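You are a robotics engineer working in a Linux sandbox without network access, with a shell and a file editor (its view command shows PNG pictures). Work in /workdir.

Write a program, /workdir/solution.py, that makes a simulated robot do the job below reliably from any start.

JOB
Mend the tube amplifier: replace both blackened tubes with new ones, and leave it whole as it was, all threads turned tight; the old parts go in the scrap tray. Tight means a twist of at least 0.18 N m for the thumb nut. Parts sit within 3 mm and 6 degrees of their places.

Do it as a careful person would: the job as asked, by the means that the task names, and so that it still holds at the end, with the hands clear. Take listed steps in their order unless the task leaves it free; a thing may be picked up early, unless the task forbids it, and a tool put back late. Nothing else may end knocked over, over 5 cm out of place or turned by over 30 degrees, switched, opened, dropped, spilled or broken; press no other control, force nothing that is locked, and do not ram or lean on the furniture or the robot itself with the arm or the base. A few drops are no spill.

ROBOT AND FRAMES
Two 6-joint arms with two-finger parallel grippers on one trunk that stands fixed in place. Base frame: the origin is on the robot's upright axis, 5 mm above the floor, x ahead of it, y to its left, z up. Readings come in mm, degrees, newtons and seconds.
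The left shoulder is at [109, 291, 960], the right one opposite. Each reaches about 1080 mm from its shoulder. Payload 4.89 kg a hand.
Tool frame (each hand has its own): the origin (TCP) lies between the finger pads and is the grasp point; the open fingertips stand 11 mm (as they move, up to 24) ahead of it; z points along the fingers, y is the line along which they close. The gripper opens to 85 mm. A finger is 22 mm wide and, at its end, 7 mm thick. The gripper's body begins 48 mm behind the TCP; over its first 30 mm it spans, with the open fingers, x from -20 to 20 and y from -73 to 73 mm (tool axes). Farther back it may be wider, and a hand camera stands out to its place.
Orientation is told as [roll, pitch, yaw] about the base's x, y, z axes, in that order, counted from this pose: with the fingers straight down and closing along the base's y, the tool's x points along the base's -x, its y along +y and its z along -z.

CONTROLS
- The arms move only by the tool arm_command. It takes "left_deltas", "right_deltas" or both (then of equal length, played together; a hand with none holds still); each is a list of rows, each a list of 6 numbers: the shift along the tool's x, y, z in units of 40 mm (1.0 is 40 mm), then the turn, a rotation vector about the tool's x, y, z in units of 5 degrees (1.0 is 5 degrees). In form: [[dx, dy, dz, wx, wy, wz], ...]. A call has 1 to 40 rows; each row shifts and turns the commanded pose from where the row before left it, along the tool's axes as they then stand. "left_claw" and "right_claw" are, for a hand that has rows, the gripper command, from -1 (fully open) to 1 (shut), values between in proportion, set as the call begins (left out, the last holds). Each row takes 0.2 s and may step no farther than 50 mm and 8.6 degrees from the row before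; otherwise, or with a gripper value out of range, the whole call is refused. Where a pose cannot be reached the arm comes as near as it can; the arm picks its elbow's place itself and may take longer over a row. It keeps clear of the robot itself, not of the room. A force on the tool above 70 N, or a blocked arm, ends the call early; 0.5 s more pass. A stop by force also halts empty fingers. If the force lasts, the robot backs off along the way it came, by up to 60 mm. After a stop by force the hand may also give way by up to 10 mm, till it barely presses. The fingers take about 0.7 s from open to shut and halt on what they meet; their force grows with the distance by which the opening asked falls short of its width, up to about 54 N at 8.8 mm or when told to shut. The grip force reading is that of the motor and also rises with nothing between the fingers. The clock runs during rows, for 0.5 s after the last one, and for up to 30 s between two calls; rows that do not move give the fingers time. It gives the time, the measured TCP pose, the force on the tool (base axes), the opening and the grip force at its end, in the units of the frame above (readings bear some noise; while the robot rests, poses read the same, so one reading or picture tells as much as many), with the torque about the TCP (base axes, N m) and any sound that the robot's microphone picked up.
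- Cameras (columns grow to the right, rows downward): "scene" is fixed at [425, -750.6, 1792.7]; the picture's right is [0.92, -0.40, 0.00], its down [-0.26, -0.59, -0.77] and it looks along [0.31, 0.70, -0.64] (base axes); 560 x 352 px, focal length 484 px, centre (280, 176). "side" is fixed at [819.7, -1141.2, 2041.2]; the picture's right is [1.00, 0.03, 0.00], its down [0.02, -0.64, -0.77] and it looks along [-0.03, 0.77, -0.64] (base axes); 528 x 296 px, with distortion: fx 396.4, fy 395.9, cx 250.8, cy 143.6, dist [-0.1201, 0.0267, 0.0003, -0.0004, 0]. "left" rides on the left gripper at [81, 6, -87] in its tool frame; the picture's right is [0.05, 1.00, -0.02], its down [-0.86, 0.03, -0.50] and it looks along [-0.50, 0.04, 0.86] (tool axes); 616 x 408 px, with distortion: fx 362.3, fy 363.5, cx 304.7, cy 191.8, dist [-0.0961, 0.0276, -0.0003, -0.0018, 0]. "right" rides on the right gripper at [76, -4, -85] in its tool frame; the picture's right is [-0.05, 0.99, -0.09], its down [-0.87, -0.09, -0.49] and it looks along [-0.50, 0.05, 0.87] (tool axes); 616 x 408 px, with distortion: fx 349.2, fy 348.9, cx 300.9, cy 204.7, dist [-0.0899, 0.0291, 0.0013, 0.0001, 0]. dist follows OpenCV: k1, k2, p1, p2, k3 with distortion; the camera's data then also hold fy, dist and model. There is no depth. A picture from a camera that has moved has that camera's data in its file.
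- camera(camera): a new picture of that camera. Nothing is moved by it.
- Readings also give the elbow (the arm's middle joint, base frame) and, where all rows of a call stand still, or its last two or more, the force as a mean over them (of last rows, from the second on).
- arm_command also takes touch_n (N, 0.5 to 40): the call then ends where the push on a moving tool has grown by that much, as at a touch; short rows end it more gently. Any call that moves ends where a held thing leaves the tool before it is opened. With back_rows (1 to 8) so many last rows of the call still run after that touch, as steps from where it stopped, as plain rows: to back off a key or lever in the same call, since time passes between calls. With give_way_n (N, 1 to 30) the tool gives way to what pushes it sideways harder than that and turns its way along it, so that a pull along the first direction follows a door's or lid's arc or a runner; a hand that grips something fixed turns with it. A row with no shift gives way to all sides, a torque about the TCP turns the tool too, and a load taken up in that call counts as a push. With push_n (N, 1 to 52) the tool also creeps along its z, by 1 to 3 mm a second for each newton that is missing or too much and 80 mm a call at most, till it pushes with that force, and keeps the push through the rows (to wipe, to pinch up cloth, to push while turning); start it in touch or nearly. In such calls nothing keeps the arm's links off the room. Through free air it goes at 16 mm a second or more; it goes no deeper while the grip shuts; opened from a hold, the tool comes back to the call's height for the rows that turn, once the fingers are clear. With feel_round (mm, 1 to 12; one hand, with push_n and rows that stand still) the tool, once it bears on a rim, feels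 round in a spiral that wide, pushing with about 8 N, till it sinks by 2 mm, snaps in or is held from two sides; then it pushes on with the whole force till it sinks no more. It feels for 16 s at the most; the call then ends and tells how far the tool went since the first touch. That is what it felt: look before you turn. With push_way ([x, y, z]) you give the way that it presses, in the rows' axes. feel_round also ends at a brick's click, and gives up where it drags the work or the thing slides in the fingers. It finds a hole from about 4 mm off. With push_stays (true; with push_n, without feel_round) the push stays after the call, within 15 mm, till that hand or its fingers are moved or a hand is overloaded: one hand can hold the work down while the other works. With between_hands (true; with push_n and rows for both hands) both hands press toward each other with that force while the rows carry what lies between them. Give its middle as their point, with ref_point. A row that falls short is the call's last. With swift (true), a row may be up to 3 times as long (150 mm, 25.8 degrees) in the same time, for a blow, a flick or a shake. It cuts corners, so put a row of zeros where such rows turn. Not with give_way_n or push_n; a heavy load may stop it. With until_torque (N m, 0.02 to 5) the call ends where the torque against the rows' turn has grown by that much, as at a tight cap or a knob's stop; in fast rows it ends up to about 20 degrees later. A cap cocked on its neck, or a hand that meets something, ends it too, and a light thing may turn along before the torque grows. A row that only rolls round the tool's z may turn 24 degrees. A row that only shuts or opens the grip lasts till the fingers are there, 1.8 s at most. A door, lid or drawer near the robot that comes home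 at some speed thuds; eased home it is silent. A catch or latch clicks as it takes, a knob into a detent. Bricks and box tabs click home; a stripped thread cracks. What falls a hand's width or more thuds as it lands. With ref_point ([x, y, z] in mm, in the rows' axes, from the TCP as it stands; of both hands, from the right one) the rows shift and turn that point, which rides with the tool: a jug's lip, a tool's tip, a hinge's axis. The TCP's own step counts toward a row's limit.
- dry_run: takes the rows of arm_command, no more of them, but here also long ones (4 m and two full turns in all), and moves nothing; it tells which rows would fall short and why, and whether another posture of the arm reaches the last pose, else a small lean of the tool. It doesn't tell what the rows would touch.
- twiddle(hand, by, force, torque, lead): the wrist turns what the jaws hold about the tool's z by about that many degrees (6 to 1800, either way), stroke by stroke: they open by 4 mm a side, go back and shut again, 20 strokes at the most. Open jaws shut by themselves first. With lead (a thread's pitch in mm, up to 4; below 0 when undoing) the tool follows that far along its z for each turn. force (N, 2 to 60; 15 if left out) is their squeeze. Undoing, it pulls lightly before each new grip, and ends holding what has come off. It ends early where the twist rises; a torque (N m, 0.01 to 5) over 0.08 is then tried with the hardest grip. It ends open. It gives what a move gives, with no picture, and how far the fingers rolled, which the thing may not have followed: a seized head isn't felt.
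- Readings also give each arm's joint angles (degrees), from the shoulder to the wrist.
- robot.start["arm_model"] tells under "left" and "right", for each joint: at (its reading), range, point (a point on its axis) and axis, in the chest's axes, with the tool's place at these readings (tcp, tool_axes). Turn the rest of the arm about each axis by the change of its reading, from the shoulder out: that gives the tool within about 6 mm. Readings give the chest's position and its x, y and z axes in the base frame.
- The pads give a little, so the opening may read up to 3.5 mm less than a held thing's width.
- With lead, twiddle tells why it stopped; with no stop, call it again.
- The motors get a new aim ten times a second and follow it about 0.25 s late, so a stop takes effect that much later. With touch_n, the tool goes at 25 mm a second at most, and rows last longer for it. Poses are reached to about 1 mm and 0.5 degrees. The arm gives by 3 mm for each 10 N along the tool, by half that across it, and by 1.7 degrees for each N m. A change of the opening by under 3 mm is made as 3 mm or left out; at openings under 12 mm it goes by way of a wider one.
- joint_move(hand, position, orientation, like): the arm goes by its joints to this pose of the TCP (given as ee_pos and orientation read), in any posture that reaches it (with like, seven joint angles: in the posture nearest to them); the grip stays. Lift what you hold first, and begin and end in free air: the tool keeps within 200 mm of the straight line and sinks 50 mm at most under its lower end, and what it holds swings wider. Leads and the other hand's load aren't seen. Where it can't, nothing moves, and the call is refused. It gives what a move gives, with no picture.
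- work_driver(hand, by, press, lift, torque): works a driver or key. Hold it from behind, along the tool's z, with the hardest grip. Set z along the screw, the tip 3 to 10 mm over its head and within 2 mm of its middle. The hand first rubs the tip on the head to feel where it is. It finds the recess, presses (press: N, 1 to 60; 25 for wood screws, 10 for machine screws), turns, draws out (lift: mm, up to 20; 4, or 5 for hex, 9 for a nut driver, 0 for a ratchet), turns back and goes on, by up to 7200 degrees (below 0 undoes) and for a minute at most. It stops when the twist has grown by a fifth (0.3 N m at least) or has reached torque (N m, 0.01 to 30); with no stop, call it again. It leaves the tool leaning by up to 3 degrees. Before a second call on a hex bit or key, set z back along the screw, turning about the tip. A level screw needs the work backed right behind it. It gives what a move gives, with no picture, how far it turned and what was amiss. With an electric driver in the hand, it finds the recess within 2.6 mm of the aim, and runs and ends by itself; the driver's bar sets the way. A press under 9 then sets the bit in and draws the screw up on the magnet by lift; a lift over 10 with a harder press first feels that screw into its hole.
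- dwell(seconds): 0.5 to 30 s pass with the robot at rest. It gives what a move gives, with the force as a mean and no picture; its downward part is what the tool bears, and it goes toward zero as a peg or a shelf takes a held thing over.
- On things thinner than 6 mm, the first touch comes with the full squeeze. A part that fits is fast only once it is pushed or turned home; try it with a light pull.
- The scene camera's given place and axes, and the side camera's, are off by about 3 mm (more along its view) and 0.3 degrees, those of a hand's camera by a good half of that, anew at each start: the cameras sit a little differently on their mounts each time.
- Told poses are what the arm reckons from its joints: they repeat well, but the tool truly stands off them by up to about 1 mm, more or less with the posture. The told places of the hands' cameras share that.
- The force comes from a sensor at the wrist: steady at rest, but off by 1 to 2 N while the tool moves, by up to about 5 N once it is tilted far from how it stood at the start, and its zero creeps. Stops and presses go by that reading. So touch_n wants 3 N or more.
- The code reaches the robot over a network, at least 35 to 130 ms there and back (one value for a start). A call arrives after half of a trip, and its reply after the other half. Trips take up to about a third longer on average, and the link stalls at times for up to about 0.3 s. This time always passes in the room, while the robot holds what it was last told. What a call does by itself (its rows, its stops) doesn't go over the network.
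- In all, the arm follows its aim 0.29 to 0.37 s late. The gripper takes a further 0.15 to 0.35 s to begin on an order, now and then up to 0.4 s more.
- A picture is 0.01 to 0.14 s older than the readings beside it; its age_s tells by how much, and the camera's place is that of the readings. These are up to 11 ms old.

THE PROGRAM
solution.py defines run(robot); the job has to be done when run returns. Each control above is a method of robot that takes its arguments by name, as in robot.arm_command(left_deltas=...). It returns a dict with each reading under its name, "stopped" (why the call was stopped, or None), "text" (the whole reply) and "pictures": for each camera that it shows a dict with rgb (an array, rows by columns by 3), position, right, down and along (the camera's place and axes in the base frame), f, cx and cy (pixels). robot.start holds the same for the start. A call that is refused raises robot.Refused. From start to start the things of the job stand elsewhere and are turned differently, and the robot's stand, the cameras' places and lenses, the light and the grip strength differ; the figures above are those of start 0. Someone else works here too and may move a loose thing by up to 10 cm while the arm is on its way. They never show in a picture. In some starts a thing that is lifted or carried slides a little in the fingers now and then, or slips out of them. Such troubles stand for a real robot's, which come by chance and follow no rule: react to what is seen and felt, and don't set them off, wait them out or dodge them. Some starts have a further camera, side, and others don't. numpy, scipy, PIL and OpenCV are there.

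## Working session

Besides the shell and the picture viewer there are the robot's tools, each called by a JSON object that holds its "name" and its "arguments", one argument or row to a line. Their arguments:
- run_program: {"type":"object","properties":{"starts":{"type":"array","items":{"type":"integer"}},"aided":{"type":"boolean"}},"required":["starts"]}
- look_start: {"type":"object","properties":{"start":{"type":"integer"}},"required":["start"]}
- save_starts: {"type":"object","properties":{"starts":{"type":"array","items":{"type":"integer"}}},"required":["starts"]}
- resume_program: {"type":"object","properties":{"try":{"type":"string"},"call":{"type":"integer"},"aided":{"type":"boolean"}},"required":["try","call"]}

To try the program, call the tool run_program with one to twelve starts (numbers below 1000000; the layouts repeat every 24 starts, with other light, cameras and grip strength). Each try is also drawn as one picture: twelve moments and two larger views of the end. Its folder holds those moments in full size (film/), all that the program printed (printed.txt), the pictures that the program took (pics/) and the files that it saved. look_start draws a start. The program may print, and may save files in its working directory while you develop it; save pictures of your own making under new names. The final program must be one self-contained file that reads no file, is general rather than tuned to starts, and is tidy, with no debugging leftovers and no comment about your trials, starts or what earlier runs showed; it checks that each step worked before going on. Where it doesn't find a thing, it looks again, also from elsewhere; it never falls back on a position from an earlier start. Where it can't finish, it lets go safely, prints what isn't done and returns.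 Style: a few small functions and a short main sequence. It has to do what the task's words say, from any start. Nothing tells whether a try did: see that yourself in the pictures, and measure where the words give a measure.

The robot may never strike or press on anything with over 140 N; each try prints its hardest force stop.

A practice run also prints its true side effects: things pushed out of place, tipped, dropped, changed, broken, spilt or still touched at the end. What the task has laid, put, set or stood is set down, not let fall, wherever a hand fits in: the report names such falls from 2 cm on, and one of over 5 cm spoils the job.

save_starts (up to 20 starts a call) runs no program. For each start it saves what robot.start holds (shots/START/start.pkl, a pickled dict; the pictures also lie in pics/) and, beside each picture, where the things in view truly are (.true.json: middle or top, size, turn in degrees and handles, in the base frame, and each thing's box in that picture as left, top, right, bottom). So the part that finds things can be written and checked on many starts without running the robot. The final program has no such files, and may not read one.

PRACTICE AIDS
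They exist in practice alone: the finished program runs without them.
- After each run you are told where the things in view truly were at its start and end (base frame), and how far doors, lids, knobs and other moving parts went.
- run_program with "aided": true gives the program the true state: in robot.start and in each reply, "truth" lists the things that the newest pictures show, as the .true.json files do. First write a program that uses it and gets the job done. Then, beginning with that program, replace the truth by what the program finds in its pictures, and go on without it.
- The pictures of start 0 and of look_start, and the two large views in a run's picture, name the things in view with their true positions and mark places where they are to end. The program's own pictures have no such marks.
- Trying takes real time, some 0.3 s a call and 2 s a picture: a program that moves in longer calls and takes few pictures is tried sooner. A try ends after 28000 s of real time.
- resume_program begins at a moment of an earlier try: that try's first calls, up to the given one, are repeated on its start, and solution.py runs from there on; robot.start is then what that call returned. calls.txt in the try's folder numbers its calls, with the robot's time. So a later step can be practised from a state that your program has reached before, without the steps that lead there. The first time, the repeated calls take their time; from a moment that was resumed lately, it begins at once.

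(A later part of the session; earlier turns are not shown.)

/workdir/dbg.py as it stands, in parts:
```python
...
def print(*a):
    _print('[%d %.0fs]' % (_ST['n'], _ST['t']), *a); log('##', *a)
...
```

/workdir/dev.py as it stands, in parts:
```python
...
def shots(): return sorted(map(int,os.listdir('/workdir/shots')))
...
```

```bash
cd /workdir && cat src/e_parts.py
```

```text
# ---------------------------------------------------------------- the things of the job

# Measures are nominal: each is multiplied by the scale that is measured between the nuts.
# Heights are counted from the deck of the chassis.
STUD_Y, SOCKET_Y = 60.2, 26.0
MAT, SOCKET_TOP, SHOULDER, BAR_TOP, CAGE_TOP, STUD_TOP = -50.3, 11.7, 89.5, 99.0, 104.7, 114.7
PITCH, TIGHT = 1.0, 0.3      # the nuts' thread in mm, and the twist in N m to which they are turned


class Thing:
    """Something with a flat top; its frame has its origin in the middle of that top."""

    turns = range(-90, 90, 2)      # the turns that a search tries
    give = (4, 4, 8, 3, 3, 4)      # how far a fit may move it
    least_share = 0.6              # how much of its outline must be seen
    levels = (MAT,)                # the heights on which it can come to lie
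    fitted, seen_by, decoys, mishaps = False, None, (), 0

    def __init__(self, scale, pose=None, seat=None):
        self.scale, self.pose, self.seat = scale, pose, seat
        self.size = np.multiply(self.SIZE, scale)
        points = lattice(*(np.linspace(-length / 2 + 3, length / 2 - 3, int(length / 26) + 2) for length in self.size))
        self.balls = np.column_stack([points - self.size / 2 * Z, np.full(len(points), 4)])

    def outline(self, eye):
        return self.edges(eye / self.scale) * self.scale

    def solids(self):
        return [block(self.pose, self.size * [-0.5, -0.5, -1], self.size * [0.5, 0.5, 0])]

    def restings(self, point, yaw):
        """The poses in which it can rest on a point."""
        return [level(*point + self.size * Z, yaw)]

    def refit(self, picture, pose, span, turns=(0,), give=None):
        return fit([picture], self.outline, sweep(picture, self.outline, pose, span, turns)[1], give or self.give)

    def search(self, picture, near, span):
        """The best match within span of a point, at its height or a mat's thickness lower: (share, pose)."""
        yaw = 0 if self.pose is None else bearing(self.pose[:, 0])
        return max((self.refit(picture, pose, span, self.turns)
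                    for drop in (0, 9) for pose in self.restings(near - drop * Z, yaw)), key=first)


class Stand(Thing):
    name, SIZE = "tube stand", (45.0, 107.0, 13.0)

    def edges(self, eye):
        return np.vstack([rectangle(*self.SIZE[:2]), circle(10, y=-29), circle(10, y=29)])


class Tray(Thing):
    name, SIZE = "scrap tray", (1.0, 1.0, 32.0)

    def solids(self):
        x, y, height = self.size * [0.5, 0.5, 1]
        return [block(self.pose @ turn(Z, angle), (*low, -height), (x, y, 0))
                for angle in (0, 180) for low in ((x - 4, -y), (-x, y - 4))]

    def search(self, picture, near, span):
        """The rectangle that is blue at the height of both its rim and its foot; its size is measured too."""
        for spot in spots(picture, near + 31 * Z, span, 75, blueness, 2):
            (grid, rim), (_, foot) = (picture.plan(spot - drop * Z, 130, 1.0) for drop in (0, 25))
            blue, radii = np.minimum(blueness(rim), blueness(foot)), np.linalg.norm(grid - spot, axis=2)
            inner, outer = (np.percentile(np.nan_to_num(blue[zone]), 80) for zone in (radii < 50, abs(radii - 110) < 10))
            patches = ndimage.label(ndimage.binary_opening(blue > 0.35 * inner + 0.65 * outer))[0]
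            patch = np.isin(patches, patches[radii < 50]) & (patches > 0)
            if patch.sum() > 4000 and np.isfinite(blue[ndimage.binary_dilation(patch, iterations=3)]).all():
                hull = cv2.convexHull(grid[patch][:, :2].astype(np.float32))
                centre, sides, yaw = cv2.minAreaRect(hull)
                if 90 < min(sides) and max(sides) < 160 and cv2.contourArea(hull) > 0.88 * np.prod(sides):
                    self.size[:2] = sides
                    return 1.0, level(*centre, spot[2], yaw)
        return 0.0, None

    def contains(self, part):
        return np.all(np.abs(at(inv(self.pose) @ part.pose, part.balls[:, :3])) < self.size * [0.5, 0.5, 1])


class Chassis(Thing):
    """Its frame has its origin on the deck between the sockets, and y toward the transformers."""

    name, SIZE = "chassis", (134.6, 174.0, -MAT)
    turns, give, least_share = range(-25, 26), (4, 4, 0.5, 0, 0, 3), 0.5
    cover = ()      # the solids that hide parts of it

    def solids(self):
        boxes = [((-80, -87, MAT), (68, 164, 0), 0), ((-58, 97, 0), (58, 156, 53), 0)]
        for y in (-STUD_Y, STUD_Y):
            boxes += [((0, y, 0), (0, y, SHOULDER - 3), 5), ((0, y, 0), (0, y, STUD_TOP - 2), 3)]
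        return [block(self.pose, *(np.multiply(measure, self.scale) for measure in box)) for box in boxes]

    def edges(self, eye):
        edges = [rectangle(134.6, 250.8) + (0, 38.4, -2.5)]
        for k in (-1, 1):
            edges += [rectangle(28, 56.4) + (31.1 * k, 127, 52.2), flanks(eye, 5, 15, SHOULDER - 2, 10, STUD_Y * k),
                      flanks(eye, 2.9, SHOULDER + 2, STUD_TOP - 2, 14, STUD_Y * k),
                      circle(17, SOCKET_TOP, SOCKET_Y * k), circle(4.2, SOCKET_TOP, SOCKET_Y * k, 12)]
        edges = np.vstack(edges)
        rays = edges[:, 0] + np.arange(8, 130, 6)[:, None, None] * unit(eye - edges[:, 0])
        free = gaps(at(self.pose, rays.reshape(-1, 3) * self.scale), [*self.solids(), *self.cover])
        return edges[free.reshape(len(rays), -1).min(axis=0) > 0]


class Part(Thing):
    """A part of the amplifier that slips over the two studs; seat is its pose in the chassis' frame."""

    slack = 12.0                   # how much wider than the part the fingers open
    play = (1, 8, 4, 8, 1, 1.5)    # how far it may lie off in the fingers
    wobble = (3, 3, 1, 0, 0, 3)    # how far a close look may move it
    spins = (0,)                   # the turns about its z that leave it the same
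    perch = 12.0                   # how far over the expected height it may be let go
    parked_yaws = (-90, 90, -45, 45, 0)
    slant_cost = 0.1               # the merit lost for each degree by which the hand leans
    low = True                     # whether the fingertips come down to what it lies on

    def edges(self, eye):
        return np.vstack([rectangle(*self.SIZE[:2]), *(circle(3.6, y=y, count=20) for y in (-STUD_Y, STUD_Y))])

    def laid(self, point, yaw):
        """The pose in which it is put down on a point."""
        return self.restings(point, yaw)[0]

    def examine(self, picture, span):
        """Its fit in a close picture: (share, pose)."""
        return self.refit(picture, self.pose, span, range(-8, 9, 2), self.wobble)

    def hold(self, slant=0, yaw=90):
        """The tool's pose in the part's frame."""
        depth = min(self.size[2] - 1.5, 20) - 10 * np.sin(np.radians(abs(slant)))
        return level(0, 0, -depth, yaw) @ turn(Y, slant) @ FINGERS_DOWN @ shift(z=-fingertip(self.size[0]))

    def holds(self, pose):
        """The ways to take it from a pose: (merit, that pose as the hold sees it, hold)."""
        return [(-abs(slant) * self.slant_cost, pose @ turn(Z, spin), self.hold(slant, yaw))
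                for spin, slant, yaw in product(self.spins, (0, -15, 15, -28, 28), (-90, 90))]

    def grip(self, hand, squeeze):
        hand.grip(self.size[0] - squeeze)
        if abs(hand.width - self.size[0]) > 4:
            raise Trouble("the fingers have missed the %s" % self.name)

    def loosen(self, hand):
        hand.rise(self.travel, 5, touch_n=9)
        if hand.stopped:
            raise Trouble("the %s does not come free" % self.name)

    def fasten(self, hand, goal):
        self.enter(hand, goal)
        if abs(hand.over(goal)) > 3:
            raise Trouble("the %s does not go down on the studs" % self.name)

    def enter(self, hand, goal, force=0):
        """Lower it to its seat, feel for the way in if it stops on a rim, and press it home with a force."""
        above = shift(z=self.entry + 5) @ goal
        if hand.lower(above, 0) > 3:
            raise Trouble("something is in the way of the %s" % self.name)
        hand.settle(above)
        idle = hand.force[2]
        if hand.lower(goal, 4) > self.entry / 2:
            hand.press(10, feel_round=4)
        if hand.over(goal) < self.entry / 2 and force:
            hand.press(force)
        hand.relax(idle)


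class Cage(Part):
    name, SIZE = "cage", (54.4, 157.2, CAGE_TOP)
    travel, entry = 130, 12        # over its seat: the height that clears all, and that at which it meets the studs
    parking, levels, low = (-20, 440, MAT), (MAT, 9), False


class Bar(Part):
    name, SIZE = "retainer bar", (21.4, 140.0, BAR_TOP - SHOULDER)
    travel, entry = 45, 26
    parking, levels = (-20, 250, MAT), (MAT, 0, 55, SHOULDER + 9, STUD_TOP)

    @property
    def low(self):
        return not self.fitted


class Nut(Part):
    """A disc on a short hub. One that lies hub up is turned over in two moves, by way of standing on its rim."""

    name, SIZE, DISC = "thumb nut", (25.2, 25.2, 12.6), 8.7
    turns, spins, parked_yaws = range(0, 360, 15), range(0, 180, 30), range(-180, 180, 30)
    play, least_share = (1, 8, 2, 4, 0, 0), 0.62
    travel, entry, slant_cost = 30, 10, 0.5
    parking, levels = (-70, 310, MAT), (MAT, 0, CAGE_TOP + 9)

    def edges(self, eye):
        if eye[2] > -self.DISC / 2:
            face, back, middle = 0, -self.DISC, [circle(3.2, count=16)]
        else:
            face, back, middle = -self.DISC, 0, [circle(radius, -self.SIZE[2], count=16) for radius in (3.2, 6.5)]
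        return np.vstack([circle(12.6, face, count=36), near_half(eye, circle(12.6, back)), *middle])

    def restings(self, point, yaw):
        return [level(*point + height * self.scale * Z, yaw) @ turn(Y, -angle) @ shift(z=self.DISC / 2 * self.scale)
                for angle, height in ((0, self.SIZE[2] - self.DISC / 2), (90, 12.4), (180, self.DISC / 2))]

    def refit(self, *arguments, **options):
        """Seen on its rim it is easily mistaken, so such a match counts for less."""
        share, pose = super().refit(*arguments, **options)
        return share - 0.2 * (abs(pose[2, 2]) < 0.7), pose

    def laid(self, point, yaw):
        return self.restings(point, yaw)[1 if self.pose[2, 2] < -0.7 else 0]

    def examine(self, picture, span):
        flipped = self.pose @ shift(z=-self.size[2]) @ turn(Y, 180)
        share, pose = self.refit(picture, flipped, span, give=self.wobble)
        return max(super().examine(picture, span), (0 if self.fitted else share - 0.05, pose), key=first)

    def holds(self, pose):
        if pose[2, 2] > 0.7:
            return super().holds(pose)
        flipped = pose[2, 2] < -0.7
        by_corner = (shift(z=-self.DISC / 2 * self.scale) @ turn(X, 180 * flipped) @ turn(Y, 52) @ FINGERS_DOWN
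                     @ shift(7.5, 0, 1.5 - fingertip(self.size[0])))
        return [(-5, pose @ turn(Z, spin), by_corner) for spin in (self.turns if flipped else [bearing(pose[2])])]

    def regrip(self, hand, roll, squeeze):
        """Let go, wind the wrist to a roll and grip again."""
        hand.grip(self.size[0] + 9)
        hand.spin(roll - hand.roll())
        self.grip(hand, squeeze)

    def loosen(self, hand):
        for stroke in range(15):
            self.regrip(hand, 160, 5 if stroke else HARDEST)
            hand.spin(-320, pitch=PITCH)
            if not hand.is_anchored():
                return super().loosen(hand)
        raise Trouble("the thumb nut does not come off")

    def start_thread(self, hand, goal):
        mouth = shift(z=self.entry) @ goal @ inv(hand.hold) @ turn(Z, hand.roll() + 160) @ hand.hold
        hand.spin(-160 - hand.roll())
        hand.settle(shift(z=5) @ mouth)
        idle = hand.force[2]
        if hand.lower(mouth, 8) > -1:
            hand.press(8, feel_round=4)
        hand.spin(320, 8, push_n=6)
        hand.relax(idle)
        if not hand.is_anchored():
            raise Trouble("the thumb nut does not take the thread")

    def tighten(self, hand):
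        """Turn it on in small steps, and tell whether the twist has come up to TIGHT in three of them running."""
        self.regrip(hand, -60, HARDEST)
        running = 0
        for _ in range(30):
            hand.spin(4, pitch=PITCH)
            running = running + 1 if hand.twist > TIGHT else 0
            if running == 3:
                return True
        return False

    def fasten(self, hand, goal):
        self.start_thread(hand, goal)
        for stroke in range(12):
            self.regrip(hand, -160, 3)
            hand.spin(320, 23 if stroke < 6 else 8, PITCH, until_torque=0.1)
            if (hand.stopped or stroke > 7) and self.tighten(hand):
                if hand.over(goal) > 4:
                    raise Trouble("the thumb nut jams over the cage")
                return
        raise Trouble("the thumb nut does not come tight")


class Tube(Part):
    """A tube's frame has its origin in the middle of its base, and z toward the glass top."""

    SIZE = (28.8, 28.8, 87.8)
    BASE, GRIP, DOME, TOP = 10.2, 40.0, 53.5, 65.3
    turns, spins = range(0, 360, 4), range(0, 360, 10)
    give, wobble, play = (5, 5, 5, 7, 7, 0), (3, 3, 3, 4, 4, 0), (4, 1, 8, 2, 12, 0)
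    slack, travel, entry = 8.0, 95, 12
    parking, parked_yaws, levels = (-30, -380, MAT), range(-180, 180, 30), (MAT, 3)

    def __init__(self, scale, pose=None, seat=None):
        super().__init__(scale, pose, seat)
        self.balls = np.vstack([beads(-2 * Z, 51 * Z, 15, 6), beads(-18 * Z, -14 * Z, 5, 2)]) * scale

    def edges(self, eye):
        rims = np.vstack([circle(15.2, z) for z in (-self.BASE, self.BASE - 0.3)])
        squash = np.array([1, 1, (self.TOP - self.DOME) / 14.4])
        dome = at(frame(0 * Z, np.cross(Z, eye), (eye - self.DOME * Z) / squash), circle(14.4)) * squash
        return np.vstack([flanks(eye, 15.4, -9, 9, 10), flanks(eye, 14.4, 14, 52, 14), flanks(eye, 3.7, -21, -18, 2),
                          near_half(eye, rims), dome[dome[:, :, 2].min(axis=1) > 0] + self.DOME * Z])

    def solids(self):
        return [block(self.pose, -6 * Z * self.scale, 51 * Z * self.scale, 15.4 * self.scale)]

    def restings(self, point, yaw):
        return [level(*point + 15 * self.scale * Z, yaw) @ turn(Y, -90), level(*point + 22.5 * self.scale * Z, yaw)]

    @property
    def low(self):
        return self.pose[2, 2] < 0.7

    def examine(self, picture, span):
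        share, pose = super().examine(picture, span)
        return share, self.pose if self.fitted else pose

    def hold(self, slant, height=GRIP, roll=0, sink=12.8):
        """The tool at a slant to the axis, with its lowest corner by sink under the axis of a lying tube."""
        a, r = np.radians([slant, abs(roll)])
        bite = ((sink * self.scale - 22 * np.sin(r)) / np.cos(r) - 9.5 * abs(np.cos(a))) / np.sin(a)
        return (shift(z=height * self.scale) @ turn(Y, slant) @ FINGERS_DOWN @ turn(Z, 180 * (slant < 90))
                @ shift(z=bite - fingertip(self.size[0])))

    def holds(self, pose):
        if pose[2, 2] > 0.7:
            return [(-abs(slant - 40) / 20, pose @ turn(Z, spin), self.hold(slant))
                    for slant, spin in product((40, 50, 30, 60, 15), self.spins)]
        upward = pose @ turn(Z, bearing(pose[2]))
        pinches = [(roll, 12.8) for roll in range(-30, 31, 10)] + [(0, 6), (-10, 9), (10, 9)]
        return [(-abs(abs(slant - 89) - 35) / 20 - (roll / 11) ** 2 - abs(height - self.GRIP) / 10 - (12.8 - sink),
                 upward @ turn(Z, roll), self.hold(slant, height, roll, sink)) for height, slant, (roll, sink)
                in product((self.GRIP, 25, 0), (35, 45, 55, 65, 75, 89, 91, 105, 120, 135, 145), pinches)]

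    def loosen(self, hand):
        """A brisk pull frees the tube before the chassis can follow it."""
        idle = hand.force[2]
        self.grip(hand, HARDEST)
        hand.rise(70, 80, swift=True)
        if hand.force[2] < idle - 8:
            hand.rise(-70, 5)
            raise Trouble("the tube does not leave its socket")

    def fasten(self, hand, goal):
        for force in (38, 52):
            self.enter(hand, goal, force)
            if hand.is_anchored():
                return
        raise Trouble("the tube does not go into its socket")


class OldTube(Tube):
    name, least_share, perch = "blackened tube", 0.45, 30

    def solids(self):
        return super().solids() if self.fitted else []


class NewTube(Tube):
    name = "new tube"

    def search(self, picture, near, span):
        """Its red base shows where to look; it may lie or stand."""
        found = [(0.0, None)]
        for spot in spots(picture, near + 11 * Z, span, 17, redness, 6):
            ray = (at(picture.pose) - spot) / (at(picture.pose) - spot)[2]
            for share, pose in (self.refit(picture, level(*spot) @ turn(Y, -90), 7, self.turns),
                                self.refit(picture, level(*spot + 11 * ray), 18)):
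                facing = pose @ turn(Z, bearing(at(inv(pose), at(picture.pose))))
                base, glass = (np.median(redness(picture.colours(at(facing, lattice([13], [-7, 0, 7], heights)))))
                               for heights in ((-5, 0, 5), (35, 42, 49)))
                found.append((share * (base - glass > 0.25), pose))
        return max(found, key=first)
```

```bash
cd /workdir && cat src/f_bench.py; cat dbg.py; cat t10.py; cat vl.py; cat lg.py; cat ed.py
```

```text
# ---------------------------------------------------------------- the bench

WORKPLACE = np.array([750.0, 100.0, 800.0])      # the middle of the region in which the amplifier's deck is sought
MAP_SPAN, MAP_CELL = 750, 3
AROUND = ((70, 380), (-60, 300), (-100, -210), (50, -290), (160, -80), (170, 130), (170, -350), (-130, 40))


def spot_amplifier(pictures):
    """The rough pose of the chassis, from the dark silhouette of its cage and transformers: (merit, pose)."""
    bodies = [lattice((-27, 27), (-78, 78), (0, CAGE_TOP)), *(lattice((7 * k, 53 * k), (97, 154), (0, 52)) for k in (-1, 1))]
    shades = [np.nan_to_num(darkness(picture.rgb), nan=-5) for picture in pictures]

    def merit(pose):
        return sum(contrast(*view, [at(pose, body) for body in bodies], 15) for view in zip(pictures, shades))

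    places = np.vstack([spots(picture, WORKPLACE + 52 * Z, 750, 80, darkness, 5) for picture in pictures]) - 52 * Z
    starts = [sorted((level(*place, yaw) for yaw in range(0, 360, 20)), key=merit)[-3:] for place in places]
    return max((climb(merit, start, 16, 10) for start in sum(starts, [])), key=first, default=(0, None))


def find_nuts(picture, rough):
    """Points on the lines of sight to the two nuts on the cage."""
    nuts = np.array([[0, STUD_Y, 0], [0, -STUD_Y, 0]])
    edges = np.vstack([rectangle(*Cage.SIZE[:2]) - 13 * Z,
                       *(circle(radius, count=count) + nut for nut in nuts for radius, count in ((12.6, 36), (3.2, 12)))])
    pose = max((sweep(picture, lambda eye: edges, rough @ shift(z=CAGE_TOP + height), 35, range(-8, 9))
                for height in range(-15, 42, 4)), key=first)[1]
    shares, poses = zip(*(Nut(1).refit(picture, pose @ shift(*nut), 3, give=(9, 9, 9, 0, 0, 0)) for nut in nuts))
    if min(shares) < 0.5:
        raise Trouble("the two thumb nuts are not seen")
    return np.array([at(pose) for pose in poses])


def bare_ground(picture, centre):
    """Which cells of the bench's map round centre a picture shows as plain, bright ground."""
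    grid, rgb = picture.plan(centre, MAP_SPAN, MAP_CELL)
    slope = np.linalg.norm(np.gradient(blur(np.log(rgb + 20), 1.2), axis=(0, 1)), axis=(0, 3))
    plain = (slope < 0.055) & (rgb.max(axis=2) > 70) & (np.linalg.norm(grid - at(picture.pose), axis=2) < 560)
    return ndimage.binary_erosion(plain, iterations=2)


class Bench:
    """The two hands, and all that has been found on the bench."""

    def __init__(self, robot):
        self.robot, self.hands, self.tray = robot, [Hand(robot, side) for side in MIRROR], Tray(1.0)
        self.hand = self.hands[0]      # the one that is at work
        self.chassis, self.things, self.middle, self.bare = None, [], None, False

    def point(self, *measures):
        """A point that is given by nominal measures in the chassis' frame."""
        return at(self.chassis.pose, np.multiply(measures, self.chassis.scale))

    def solids(self, but=None, floor=-25):
        ground = block(shift(*self.point(0, 0, MAT)), (-2000, -2000, -500), (2000, 2000, floor))
        return sum((thing.solids() for thing in [self.chassis, *self.things] if thing is not but), [ground])

    def twins(self, thing):
        return [other for other in self.things if other is not thing and type(other) is type(thing)]

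    def nearest_hand(self, point):
        return min(self.hands, key=lambda hand: np.linalg.norm(point - hand.base))

    def rest(self, hand):
        pose = MIRROR[hand.side] @ REST @ MIRROR[hand.side]
        if apart(hand.pose, pose) > 100:
            hand.travel(pose, self.solids(floor=30), OPEN)

    def travel(self, hand, goal, width=None):
        """Take a hand to a pose, with the other one out of the way."""
        self.rest(self.hands[hand is self.hands[0]])
        self.hand = hand
        hand.travel(hand.eased(goal), self.solids(hand.part, floor=30), width)

    def view(self, target, distance, yaw):
        """A picture of a point from about this far off; yaw is counted from the front of the chassis."""
        hand = self.nearest_hand(target)
        for farther, swerve in product((0, 40, 90, 160), (0, -25, 25, -60, 60)):
            aim = at(hand.mount) + (distance + farther) * SIGHT
            pose = level(*target, bearing(self.chassis.pose[:, 0]) + yaw + swerve) @ FINGERS_DOWN @ shift(*-aim)
            pose = hand.eased(pose, aim)
            if reaches(hand.side, pose) and clearance(hand.balls(pose, OPEN), self.solids(floor=30)) > 30:
                self.travel(hand, pose, OPEN)
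                return hand.look()
        raise Trouble("no camera can be brought to %s" % np.round(target))

    def find_amplifier(self, pictures):
        """Measure the closed amplifier: where it stands and how large it is."""
        merit, rough = spot_amplifier(pictures)
        if merit < 0.8:
            raise Trouble("the amplifier is not seen")
        self.chassis, self.things = Chassis(1.0, rough), [Cage(1.2, rough @ shift(z=1.2 * CAGE_TOP))]
        views = [self.view(self.point(0, 0, CAGE_TOP), 220, yaw) for yaw in (-65, 0, 65)]
        left, right = (triangulate(views, sightings) for sightings in zip(*(find_nuts(view, rough) for view in views)))
        scale = np.hypot(*(left - right)[:2]) / (2 * STUD_Y)
        top = frame((left + right) / 2 - 13.3 * scale * Z, left - right, Z)
        top = fit(views, lambda eye: rectangle(*Cage.SIZE[:2]) * scale, top, (0, 0, 5, 0, 0, 0))[1]
        transformers = lattice((-35, -27, 27, 35), (115, 130, 145), [52]) * scale
        pose = min((top @ level(0, 0, -CAGE_TOP * scale, yaw) for yaw in (0, 180)),
                   key=lambda way: np.nanmean([view.colours(at(way, transformers)) for view in views]))
        self.chassis, self.things, self.middle = Chassis(scale, pose), [], at(pose, (MAT - 4) * scale * Z)

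    def fitted(self, kind, y, height):
        """A part that sits on the chassis."""
        seat = shift(0, y * self.chassis.scale, height * self.chassis.scale)
        part = kind(self.chassis.scale, self.chassis.pose @ seat, seat)
        part.fitted = True
        self.things.append(part)
        return part

    def measure_chassis(self):
        """See where the chassis stands now, with all that sits on it."""
        chassis, parts = self.chassis, [thing for thing in self.things if thing.fitted]
        chassis.cover = [solid for part in parts for solid in part.solids()]
        for yaws, span in (((-55, 55), 25), ((0, 70), 120), ((-70, 0), 120)):
            views = [self.view(self.point(0, 10, 70), 200 + span, yaw) for yaw in yaws]
            share, pose = max((fit(views, chassis.outline, chassis.refit(view, chassis.pose, span, chassis.turns)[1],
                                   chassis.give) for view in views), key=first)
            if share > chassis.least_share:
                for part in parts:
                    part.pose = pose @ inv(chassis.pose) @ part.pose
                chassis.pose = pose
                return
        raise Trouble("the chassis is not seen")

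    def spot(self, thing, picture, near, span, levels=(MAT,)):
        """Search a picture for a thing, leaving out its twin and what it was mistaken for: (share, pose)."""
        for pose in [*(twin.pose for twin in self.twins(thing)), *thing.decoys]:
            picture.blot(placed(pose, thing.balls + [0, 0, 0, 3]))
        return max((thing.search(picture, np.r_[near[:2], self.point(0, 0, height)[2]], span) for height in levels),
                   key=first)

    def note(self, thing, share, pose):
        """Note where a thing is if enough of it was seen, and tell whether it was."""
        if share > thing.least_share:
            thing.pose = pose
            self.things += [thing] * (thing not in self.things)
            if thing.seat is not None:
                offset = inv(self.chassis.pose @ thing.seat) @ pose
                thing.fitted = np.hypot(*offset[:2, 3]) < 7 and offset[2, 3] > -12 and offset[2, 2] > 0.9
                thing.pose = self.chassis.pose @ thing.seat if thing.fitted else pose
        return share > thing.least_share

    def look_round(self, needed, wanted=()):
        """Look round the chassis till the needed things are found, noting the wanted ones and the bare ground."""
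        missing = [*needed, *wanted]
        for count, (yaw, (x, y)) in enumerate(product((0, -90, 90), AROUND)):
            centre = self.point(x, y, MAT)
            with suppress(Trouble):
                picture = self.view(centre, 400, yaw)
                self.bare |= bare_ground(picture, self.middle)
                missing = [thing for thing in missing if not self.note(thing, *self.spot(thing, picture, centre, 260))]
            if count >= 3 and not set(needed) & set(missing):
                return
        raise Trouble("the %s is not found" % missing[0].name)

    def locate(self, thing):
        """Find a thing again: near where it was, or else anywhere on the bench."""
        near, best = at(thing.pose), (0.0, None)
        for yaw in np.roll((0, -90, 90), thing.mishaps // 2):
            if best[0] < thing.least_share + 0.2:
                best = max(best, self.spot(thing, self.view(near, 300, yaw), near, 140, thing.levels), key=first)
        if not self.note(thing, *best):
            self.look_round([thing])

    def free_places(self, part):
        """Poses in which a part lies on bare ground, well away from all else, the best first: (merit, pose)."""
        rooms, solids = ndimage.distance_transform_edt(self.bare) * MAP_CELL, self.solids(part, floor=-200)
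        wish, places = self.point(*part.parking), []
        for cell in np.argwhere(rooms[::6, ::6] > 20) * 6:
            point = np.r_[cell * MAP_CELL - MAP_SPAN + self.middle[:2], wish[2]]
            for yaw in part.parked_yaws if np.linalg.norm(point - self.nearest_hand(point).base) < 1060 else ():
                pose = part.laid(point, bearing(self.chassis.pose[:, 0]) + yaw)
                balls = placed(pose, part.balls)
                room = ndimage.map_coordinates(rooms, (cell + (balls[:, :2] - point[:2]) / MAP_CELL).T, order=0).min()
                gap = clearance(balls, solids) if room > 9 else 0
                if gap > 20:
                    merit = -35 / min(room, 40) - 100 / min(gap, part.size[2] + 30) + (abs(yaw) == 90) / 2
                    places.append((merit - np.linalg.norm(point - wish) / 60, pose))
        return sorted(places, key=first, reverse=True)

    def tray_places(self, tube):
        """Poses for a tube along a side of the tray, best those from which it has least far to settle: (merit, pose)."""
        other, places = Tube.solids(self.twins(tube)[0]), []
        held = np.vstack([tube.balls, beads((0, -22, tube.GRIP), (0, 22, tube.GRIP), 13, 2)])
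        for quarter, side, margin, tilt in product(range(4), (-1, 1), (36, 39, 43), (0, 12, 24)):
            aside = self.tray.size[1 - quarter % 2] / 2 - margin
            pose = (self.tray.pose @ level(0, 0, -27, 90 * quarter)
                    @ tube.laid(np.array([21, side * aside, 1]), 0) @ turn(Y, tilt))
            if clearance(placed(pose, tube.balls), self.tray.solids()) > 3:
                lift = sum(3 for z in range(0, 30, 3) if clearance(placed(shift(z=z) @ pose, held), other) < 0)
                places.append(((aside - 2 * lift - 0.8 * tilt) / 6, pose))
        return sorted(places, key=first, reverse=True)

    def seats(self, part):
        return [(0, self.chassis.pose @ part.seat @ turn(Z, spin)) for spin in part.spins]

    def best_place(self, hand, part, hold, places):
        """The place, of those given best first, that a hand serves best with this hold: (merit, pose)."""
        solids, best = self.solids(part), (-np.inf, None)
        for merit, pose in places:
            merit -= places[0][0]
            if merit - 0.3 > best[0]:
                best = max(best, (merit + hand.comfort(pose @ hold, part.size[0] + 7, solids), pose), key=first)
        return best

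    def plan(self, part, places, least=-np.inf):
        """The best way to bring a part to one of the places: (merit, hand, its pose as the hold sees it, hold, place).

        Holds whose merit is under least are left out. After mishaps the merits are shaken, so that others are tried.
        """
        solids, best, known = self.solids(part), (-np.inf,), {}
        chance, main = np.random.default_rng(part.mishaps), self.nearest_hand(at(self.chassis.pose))
        takes = [(merit + hand.comfort(pose @ hold, part.size[0] + part.slack, solids) - (hand is not main)
                  - 2 * max(0, part.mishaps - 1) * chance.random(), hand, pose, hold)
                 for hand, (merit, pose, hold) in product(self.hands, part.holds(part.pose)) if merit > least]
        for merit, hand, pose, hold in sorted(takes, key=first, reverse=True):
            if merit - 0.3 > best[0]:
                key = hand.side, hold.tobytes()
                if key not in known:
                    known[key] = self.best_place(hand, part, hold, places)
                best = max(best, (merit + known[key][0], hand, pose, hold, known[key][1]), key=first)
        return best

    def handy_places(self, part):
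        """The free places from which the hand that serves the chassis can take a part in its best hold."""
        hand, solids, places = self.nearest_hand(at(self.chassis.pose)), self.solids(part), self.free_places(part)
        laid = part.laid(0 * Z, 0)
        _, pose, hold = max(part.holds(laid), key=first)
        return [(merit, place) for merit, place in places
                if hand.comfort(shift(z=-8) @ place @ inv(laid) @ pose @ hold @ shift(z=-15), OPEN, solids) > -1.5]


# ================================================================ DEBUG TAIL
import pickle, io, sys, base64, zlib, traceback, time as _time
np.set_printoptions(precision=1, suppress=True, linewidth=200)
_G = globals(); _LOG = []; _print = print; _ST = {'n': 0, 't': 0.0}
def log(*a):
    with open('log.txt', 'a') as f: f.write(' '.join(map(str, a)) + '\n')
def print(*a):
    _print('[%d %.0fs]' % (_ST['n'], _ST['t']), *a); log('##', *a)
def _stack():
    f, o = sys._getframe(2), []
    while f and f.f_code.co_name != 'run':
        if f.f_code.co_name not in ('play', 'follow', 'w', '<listcomp>', '<genexpr>', '<lambda>', 'bring'): o.append(f.f_code.co_name)
        f = f.f_back
    return '/'.join(o[:4][::-1])
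class Proxy:
    def __init__(s, r): s.r = r; s.start = r.start; s.Refused = r.Refused; s.truth = {}
    def __getattr__(s, name):
        def call(**k):
            _ST['n'] += 1; n = _ST['n']; r = getattr(s.r, name)(**k); _ST['t'] = r.get('time_s', _ST['t'])
            if name == 'camera':
                log(n, _stack(), 'camera', k['camera']); s.truth[n] = r.get('truth'); pickle.dump(s.truth, open('truth.pkl', 'wb')); return r
            sides = [h for h in ('left', 'right') if h + '_deltas' in k or k.get('hand') == h]
            o = {a: (round(b, 2) if isinstance(b, float) else b) for a, b in k.items() if 'deltas' not in a and a not in ('push_way', 'hand') and 'claw' not in a}
            for h in sides:
                rows = np.array(k.get(h + '_deltas', [[0] * 6])); w = '' if h + '_claw' not in k else 'W%.1f' % ((1 - k[h + '_claw']) * 42.5)
                log(n, '%.1f' % _ST['t'], _stack(), h[0], len(rows), w, o or '', '->', np.array(r[h + '_ee_pos']), np.array(r[h + '_orientation']),
                    'F', np.array(r[h + '_wrist_force']), 'T', r[h + '_wrist_torque'], 'w', r[h + '_width'], 'g', r[h + '_grip_force'],
                    (r['stopped'] or '')[:200], r.get('heard') or '')
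            if name != 'arm_command' or 'feel_round' in k: log('   TEXT', ' | '.join(l for l in r['text'].split('\n') if not l.startswith(('left_', 'right_', 'chest', 'time')))[:500])
            return r
        return call
class _P(pickle.Pickler):
    def persistent_id(s, o):
        if isinstance(o, Proxy): return '@robot'
        if (isinstance(o, type) or callable(o)) and _G.get(getattr(o, '__name__', '')) is o and getattr(o, '__module__', '') == __name__: return o.__name__
def _save(name, o):
    with open(name, 'wb') as f: _P(f).dump(o)
def _wrap(owner, name, show):
    f = owner[name] if isinstance(owner, dict) else getattr(owner, name)
    def w(*a, **k):
        t = _time.process_time(); r = f(*a, **k)
        try: s = show(r, *a)
        except Exception as e: s = repr(e)
        if s is not None: log('   ', name, s, 'cpu%.1f' % (_time.process_time() - t))
        return r
    owner.__setitem__(name, w) if isinstance(owner, dict) else setattr(owner, name, w)
def _p(p): return None if p is None else '%s y%.1f z%s' % (at(p), bearing(p[:, 0]), np.array2string(p[:3, 2], precision=2))
_wrap(Thing, 'refit', lambda r, t, *a: '%s %.2f %s' % (t.name, r[0], _p(r[1])) if 'search' not in _stack() else None)
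_wrap(Bench, 'spot', lambda r, b, t, *a: '%s %.2f %s' % (t.name, r[0], _p(r[1])) if r[0] > .3 else None)
_wrap(Bench, 'measure_chassis', lambda r, b, *a: _p(b.chassis.pose))
_wrap(Bench, 'find_amplifier', lambda r, b, *a: '%.3f %s' % (b.chassis.scale, _p(b.chassis.pose)))
_wrap(Bench, 'plan', lambda r, b, t, *a: '%s %s' % (t.name, r[1:] and '%.1f %s slant %.0f take %s put %s at %s' % (r[0], r[1].side, np.degrees(np.arccos(min(1, -r[3][2, 2]))), posture_of(r[1].side, r[2] @ r[3])[3:], posture_of(r[1].side, r[4] @ r[3])[3:], _p(r[4]))))
_wrap(_G, 'check_hold', lambda r, h, *a: '%s %.2f part in tool %s' % (r, max(_ST['fits'][-6:]), _p(inv(h.hold))))
_ST['fits'] = []
_wrap(_G, 'fit', lambda r, *a: _ST['fits'].append(r[0]))
_wrap(_G, 'take', lambda r, b, h, *a: 'part in tool %s' % _p(inv(h.hold)))
def _looked(r, h, *a):
    _save('look_%03d.pkl' % _ST['n'], dict(side=h.side, pose=h.pose, mount=h.mount, width=h.width, hold=h.hold, part=h.part, chassis=_ST['bench'].chassis, things=_ST['bench'].things))
_wrap(Hand, 'look', _looked)
def run(robot):
    robot = Proxy(robot)
    try:
        if _STATE:
            class U(pickle.Unpickler):
                def persistent_load(s, i): return robot if i == '@robot' else _G[i]
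            bench, steps, k0, _ST['n'] = U(io.BytesIO(zlib.decompress(base64.b64decode(_STATE)))).load(); _ST['bench'] = bench
        else:
            bench = _ST['bench'] = Bench(robot); steps = survey(bench); k0 = 0
        k = k0 - 1
        for k, (action, part) in list(enumerate(steps))[k0:_STOP]:
            _save('state_%d.pkl' % k, (bench, steps, k, _ST['n']))
            log('==== STEP', k, action.__name__, part.name, 'call', _ST['n'], 't', _ST['t'])
            work(bench, action, part)
        _save('state_%d.pkl' % (k + 1), (bench, steps, k + 1, _ST['n']))
        print('done to step', k)
        for hand in bench.hands: bench.rest(hand)
    except Exception:
        print('FAILED', traceback.format_exc()[-700:])
from dev import *
import time
def show(pl):
    hand,pose,hold,place=pl; S=B.solids(p); g=[clearance(hand.balls(q@hold,p.size[0]+8),S) for q in (pose,place)]
    return f"{hand.side[0]} a{np.degrees(np.arccos(min(1,-hold[2,2]))):.0f} r{np.degrees(np.arcsin(pose[2,1])):.0f} h{at(hold,[0,0,18])[2]:.0f} {posture_of(hand.side,pose@hold)[3:5].astype(int)}>{posture_of(hand.side,place@hold)[3:5].astype(int)} az{bearing(-(inv(B.chassis.pose)@place@hold)[:,2]):.0f} g{g[0]:.0f},{g[1]:.0f}"
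def draw(B):
    g=lattice(np.arange(-750,751,3),np.arange(-750,751,3),[0])+B.middle; im=np.repeat(B.bare[...,None]*np.uint8(110),3,2)
    for t in [B.chassis,*B.things]: im[(gaps(g+6*Z,t.solids())<2).reshape(501,501)]={Cage:(255,0,0),Bar:(0,150,255),Nut:(0,255,255),NewTube:(0,0,255)}.get(type(t),(255,255,255))
    return im[::-1,::-1][130:370,20:420].copy()
ims=[]
for f in sys.argv[1:]:
    B,steps,_,_=uld(f'runs/{f}/state_0.pkl'); t0=time.time(); o=f+':'; P=[p for a,p in steps]
    if f<'015': B.bare=ndimage.binary_closing(B.bare,iterations=3)
    for p in P[:4]:
        pl=choose(B,p,B.free_places(p))
        p.pose=pl[3]; p.fitted=False; o+=f' {p.name[0]}{at(inv(B.chassis.pose)@p.pose)[:2].astype(int)}a{np.degrees(np.arccos(min(1,-pl[2][2,2]))):.0f}'
    print(o,round(time.time()-t0)); ims.append(label(draw(B),f))
    for p in P[4:6]:
        pl=choose(B,p,B.tray_places(p)); print('   old',show(pl),at(inv(B.tray.pose)@pl[3],[0,0,21]).astype(int),end=''); p.pose=pl[3]; p.fitted=False
    print()
    for p in P[6:8]:
        o=f'   new {at(p.pose)[:2].astype(int)}'
        for i in range(3):
            try: pl=choose(B,p,B.seats(p))
            except Trouble as e: o+=' FAIL'; break
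            o+=' | '+show(pl); p.pose=pl[3]
            if not p.low: break
            o+=str(at(p.pose)[:2].astype(int))
        print(o,round(time.time()-t0),flush=True)
tile(ims,4,'v/a.png')
#!/usr/bin/env python3
# vl.py run scale cols call... : pictures with believed outlines
from dev import *
k=float(sys.argv[2]); ims=[]
for n in sys.argv[4:]:
    run=sys.argv[1]
    if ':' in n: run,n=n.split(':')
    p,st=look(run,int(n),False); im=canvas(p,k)
    for t in st['things']+[st['chassis']]:
        pose=st['pose']@inv(st['hold']) if t is st['part'] else t.pose
        e=rectangle(*t.size[:2]) if isinstance(t,Tray) else t.outline(at(inv(pose),at(p.pose)))
        dots(im,p,at(pose,e.mean(1)),(0,255,0) if t is st['part'] else (255,0,255),k,.7)
    ims.append(label(im,f'{run[4:]} {n}'))
tile(ims,int(sys.argv[3]),'v/a.png')
#!/usr/bin/env python3
# lg.py run from to : compact log between two call numbers
import sys,re
a,b=int(sys.argv[2]),int(sys.argv[3]); n=0
for l in open(f'/workdir/runs/{sys.argv[1]}/log.txt'):
    m=re.match(r'(\d+) ',l)
    if m: n=int(m[1])
    if a<=n<=b and ' camera ' not in l and '/rest/' not in l:
        l=re.sub(r'stopped in row (\d+) \(\w+ hand\): (the force on the tool changed|.{0,40}).*?(the measured one|$)',lambda m:f'STOP{m[1]} '+('' if 'changed' in m[2] else m[2]),l.rstrip())
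        l=re.sub(r' cpu0\.\d','',l); l=re.sub(r'\s+',' ',l).replace('[ ','[').replace(' ]',']').replace("'",'').replace('travel/travel','travel').replace('z[0. 0. 1.]','')
        if 'T' not in sys.argv[4:]: l=re.sub(r' T \[.*?\]','',l)
        l=re.sub(r'^(\d+) [\d.]+ (\w+/)*(\w+/\w+)',r'\1 \3',l)
        print(l[:260])
import glob
def sub(old,new,n=1):
    hits=[f for f in glob.glob('/workdir/src/*.py')+['/workdir/dbg.py'] if old in open(f).read()]
    assert len(hits)==1 and open(hits[0]).read().count(old)==n,(hits,old)
    s=open(hits[0]).read(); open(hits[0],'w').write(s.replace(old,new))
def cut(start,end,new):
    hits=[f for f in glob.glob('/workdir/src/*.py') if start in open(f).read()]
    assert len(hits)==1 and open(hits[0]).read().count(start)==1,(hits,start)
    s=open(hits[0]).read(); i=s.index(start); j=s.index(end,i+1) if end else len(s)
    open(hits[0],'w').write(s[:i]+new+s[j:])
```

```bash
cd /workdir && cat dev.py && ./lg.py 024_start35 0 20 | cut -c1-200 && python vl.py 024_start35 1 2 14 16
```

```text
import glob,pickle,json,os,sys
for f in sorted(glob.glob('/workdir/src/[a-y]_*.py')): exec(compile(open(f).read(),f,'exec'))
np.set_printoptions(precision=2,suppress=True,linewidth=170)
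def ld(f): return pickle.load(open(f,'rb'))
def shots(): return sorted(map(int,os.listdir('/workdir/shots')))
def canvas(pic,k=2): return cv2.resize(np.clip(pic.rgb,0,255).astype(np.uint8)[:,:,::-1],None,fx=k,fy=k,interpolation=cv2.INTER_CUBIC)
def dots(im,pic,pts,col=(0,255,0),k=2,r=1):
    for u in pic.pixels(np.reshape(pts,(-1,3))):
        if np.abs(u).max()<5000: cv2.circle(im,(int((u[0]+.5)*k*16-8),int((u[1]+.5)*k*16-8)),int(r*16),col,-1,cv2.LINE_AA,4)
def tile(ims,cols,out):
    H=max(i.shape[0] for i in ims);W=max(i.shape[1] for i in ims)
    o=np.zeros((-(-len(ims)//cols)*H,cols*W,3),np.uint8)
    for k,i in enumerate(ims): o[k//cols*H:k//cols*H+i.shape[0],k%cols*W:k%cols*W+i.shape[1]]=i
    cv2.imwrite(out,o)
def tri(obs):
    r=least_squares(lambda p:np.concatenate([pic.pixels(p)-u for pic,u in obs]),[850,250,830.]); return r.x,np.abs(r.fun).max()
def surveys(): return {int(f.split('start')[1].split('/')[0]):ld(f) for f in sorted(glob.glob('/workdir/runs/*/survey.pkl'),key=lambda f:int(f.split('start')[1].split('/')[0]))}
def label(im,t): cv2.putText(im,str(t),(3,16),0,0.55,(0,255,0),2); return im
class Fake:
    def __init__(s,start): s.start=start
    def camera(s,camera): return {'pictures':{camera:s.shot}}
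def hands(s):
    r=Fake(ld(f'/workdir/shots/{s}/start.pkl')); return {k:Hand(r,k) for k in ('left','right')}
def seen(H,shot,width=85.3):
    h=H[shot.get('side','left')]; h.robot.shot=shot; h.width=shot.get('width',width); return h.look()
def canvas(pic,k=2): return cv2.resize(np.clip(np.nan_to_num(pic.rgb,nan=90),0,255).astype(np.uint8)[:,:,::-1],None,fx=k,fy=k,interpolation=cv2.INTER_CUBIC if k>1 else cv2.INTER_AREA)
def drawn(pic,part,pose,half=60,size=240,text=''):
    k=size/(2*half/pic.pitch(at(pose))); im=canvas(pic,k)
    o=at(pose,part.outline(at(inv(pose),at(pic.pose)))); dots(im,pic,o.mean(1),k=k)
    return label(cv2.getRectSubPix(im,(size,size),tuple(map(float,pic.pixels(o.mean((0,1)))*k))),text)
class _U(pickle.Unpickler):
    def persistent_load(s,i): return None if i=='@robot' else globals().get(i)
def uld(f): return _U(open(f,'rb')).load()
def shot_of(f):
    d=json.load(open(f[:-4]+'.json')); d['rgb']=cv2.imread(f)[:,:,::-1].copy(); return d
def looks(run):
    """call number -> (file of picture, file of state)"""
    r=glob.glob(f'/workdir/runs/{run}')[0]; L=sorted(glob.glob(r+'/look_*.pkl'),key=lambda f:int(f.split('_')[-1][:-4]))
    P=sorted([f for f in glob.glob(r+'/pics/*.png') if f.endswith(('left.png','right.png'))],key=lambda f:int(os.path.basename(f).split('_')[0]))
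    return {int(l.split('_')[-1][:-4]):(p,l) for p,l in zip(P[::-1],L[::-1])}
def look(run,n,blot=True):
    p,l=looks(run)[n]; st=uld(l); pic=Picture(shot_of(p)); pic.pose=st['pose']@st['mount']
    if blot: pic.blot(placed(st['pose'],finger_balls(st['width'])))
    return pic,st
2 travel/call l 14 W85.0 -> [865.9 85.8 1021.1] [1.5 -1.3 -71.1] F [1. 0.3 0.4] w 85.1 g 0.1
4 travel/call l 10 W85.0 -> [858.1 82.2 1022.4] [-0.3 -0.7 -6.3] F [0.3 0.2 0.1] w 85.1 g 0.2
6 travel/call l 10 W85.0 -> [857.5 73.4 1021.9] [-1.1 -0.1 58.7] F [-0.1 0.2 0.4] w 85.1 g 0.0
 refit thumb nut 0.88 [879.6 136.7 903.5] y-4.2 
 refit thumb nut 0.89 [871.5 18.5 904.2] y-4.2 
 refit thumb nut 0.92 [880.9 139.3 903.4] y-4.2 
 refit thumb nut 0.89 [872.8 21. 904.] y-4.2 
 refit thumb nut 0.95 [879.3 142.1 903.2] y-4.2 
 refit thumb nut 0.90 [871.3 23.6 903.3] y-4.2 
 find_amplifier 0.955 [873.8 80.2 796.8] y-3.9  cpu10.4
8 travel/call l 12 W85.0 -> [886.5 448.4 1031.6] [0. -0.1 -3.9] F [-0.1 -0.2 0.3] w 85.1 g 0.1
 spot tube stand 0.36 [867.2 182.3 761.1] y84.4 z[0.02 0.03 1.]
10 travel/call l 6 W85.0 -> [756.4 380.4 1031.4] [0.2 -0.1 -3.8] F [-0.5 0.1 0.] w 85.1 g 0.0
 spot tube stand 0.34 [868.2 172.3 752.2] y10.5 z[-0.01 -0. 1.]
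13 travel/call r 14 W85.0 -> [679.9 -111.6 1035.4] [-0.3 0. -3.7] F [-0.5 -0.7 0.2] w 85.1 g 0.0
 spot scrap tray 1.00 [749.9 -97.9 779.7] y80.5 
 spot new tube 0.86 [840.3 -237.5 756.9] y-84.6 z[-0.08 1. 0.01]
 spot new tube 0.65 [837.2 -93.8 760.] y-176.2 z[1. 0.06 0.]
 spot tube stand 0.94 [876.4 -99. 757.6] y-6.5 z[-0.04 0. 1.]
15 travel/call r 6 W85.0 -> [817.2 -197.4 1035.] [0.3 0.2 -3.7] F [-0.3 0. -0.2] w 85.1 g 0.1
==== STEP 0 park thumb nut call 16 t 44.1
 plan thumb nut -3.9 left slant 0 take [0. 0. 6.3] put [0. -0. -10.5] at [825.8 374.2 760.8] y86.1 
18 travel/call l 17 W36.1 -> [877.5 137.1 997.7] [-0.5 0.1 -3.6] F [0.4 0.3 0.1] w 36.3 g 0.1
 refit thumb nut 0.46 [879.1 137.6 897.] y176.1 z[0. -0. -1.]
 refit thumb nut 0.94 [877.8 137.7 909.1] y0.1 
 plan thumb nut -3.5 left slant 0 take [0. 0. 10.3] put [0. -0. -10.5] at [825.8 374.2 760.8] y86.1 
20 travel/call l 3 W36.1 -> [877.6 137.3 958.] [-0.1 -0.2 -0.4] F [0.2 0.5 0.6] w 36.3 g 0.0
```

View /workdir/v/a.png

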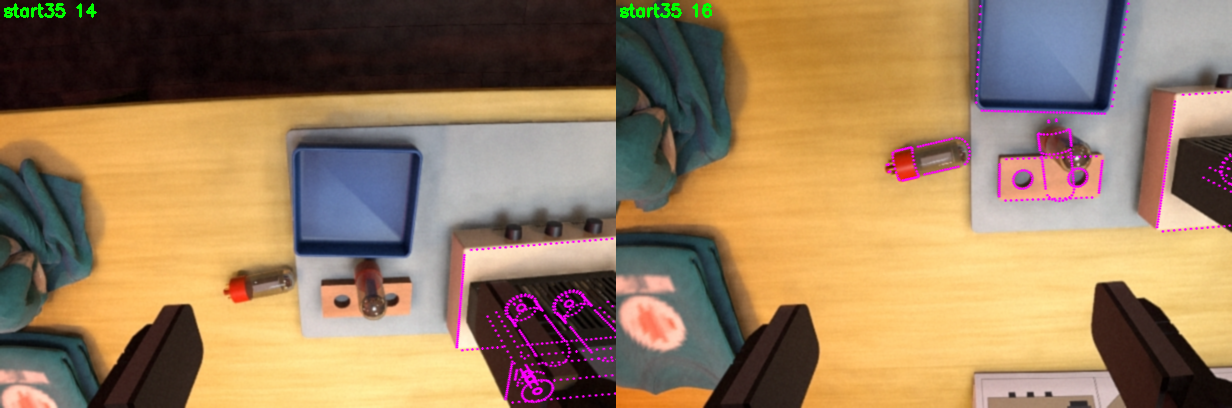

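```bash
cd /workdir && cat > t30.py <<'E'
from dev import *
for s in shots():
    T={}
    for f in glob.glob(f'shots/{s}/pics/*.true.json'):
        d=json.load(open(f)); d=d if isinstance(d,list) else d.get('things',d)
        for t in d: T[t['name']]=t
    if s==0: print(T)
    print(s,[(k,np.round(v.get('middle') or v.get('top')).astype(int).tolist()) for k,v in T.items() if ('tube' in k and 'new' in k) or 'stand' in k or 'spare' in k])
E
python t30.py | cut -c1-1500
```

```text
{'tube cage': {'name': 'tube cage', 'centre': [843.0, 258.0, 846.0], 'size': [157.0, 54.0, 105.0], 'yaw': -73.0, 'tilt': 0, 'foot_top_z': [794.0, 899.0], 'box': [116, 230, 208, 323]}, 'red-based tube': {'name': 'red-based tube', 'centre': [931.0, -25.0, 759.0], 'size': [31.0, 31.0, 87.0], 'yaw': -101.0, 'tilt': 91, 'foot_top_z': [740.0, 777.0], 'box': [4, 250, 34, 291]}, 'thumb nut': {'name': 'thumb nut', 'centre': [860.0, 200.0, 906.0], 'size': [26.0, 26.0, 13.0], 'yaw': -165.0, 'tilt': 0, 'foot_top_z': [899.0, 912.0]}, 'blackened tube': {'name': 'blackened tube', 'centre': [851.0, 233.0, 839.0], 'size': [31.0, 31.0, 87.0], 'yaw': -73.0, 'tilt': 0, 'foot_top_z': [795.0, 882.0]}, 'scrap tray': {'name': 'scrap tray', 'top': [743.0, 63.0, 748.0], 'size': [123.0, 95.0], 'yaw': 93.0}}
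0 []
1 []
2 []
4 []
5 []
6 []
9 []
10 []
11 []
12 []
13 []
14 []
15 []
16 []
17 []
18 []
19 []
24 []
26 []
35 []
37 []
38 []
```

```bash
cd /workdir && cat > t30.py <<'E'
from dev import *
for s in shots():
    T={}
    for f in glob.glob(f'shots/{s}/pics/*.true.json'):
        d=json.load(open(f)); d=d if isinstance(d,list) else d.get('things',d)
        for t in d:
            if t['name']=='red-based tube': T[tuple(t['centre'])]=t
    print(s,[(np.round(k).astype(int).tolist(),v['tilt']) for k,v in T.items()])
E
python t30.py
```

```text
0 [([838, 67, 787], 0), ([931, -25, 759], 91)]
1 [([891, 345, 761], 91), ([884, 3, 753], 91)]
2 [([1068, -90, 752], 91), ([924, -142, 760], 91)]
4 [([942, -53, 761], 91), ([927, -146, 761], 93)]
5 [([813, 127, 766], 91), ([797, -65, 757], 91)]
6 [([863, 295, 762], 103), ([831, 121, 760], 83)]
9 [([929, 50, 756], 91), ([854, -33, 755], 90)]
10 [([946, 69, 770], 91), ([773, -143, 761], 91)]
11 [([838, -93, 789], 0), ([842, -223, 754], 91)]
12 [([890, 145, 764], 90), ([865, 46, 765], 91)]
13 [([580, 632, 755], 91), ([741, 718, 747], 91)]
14 [([1084, 324, 762], 91), ([866, 69, 771], 91)]
15 [([979, 253, 769], 91), ([922, 61, 769], 92)]
16 [([875, 1, 774], 91), ([878, -94, 774], 91)]
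17 [([905, -22, 761], 83), ([853, -129, 765], 91)]
18 [([928, -58, 768], 100), ([829, -193, 763], 91)]
19 [([926, 261, 747], 91), ([843, -6, 748], 91)]
24 [([838, 67, 787], 0), ([919, -27, 758], 91)]
26 [([1025, -98, 752], 91), ([924, -142, 760], 91)]
35 [([838, -93, 789], 0), ([842, -217, 754], 91)]
37 [([833, 33, 756], 91), ([949, -63, 756], 91)]
38 [([1107, 328, 762], 91), ([866, 69, 771], 91)]
```

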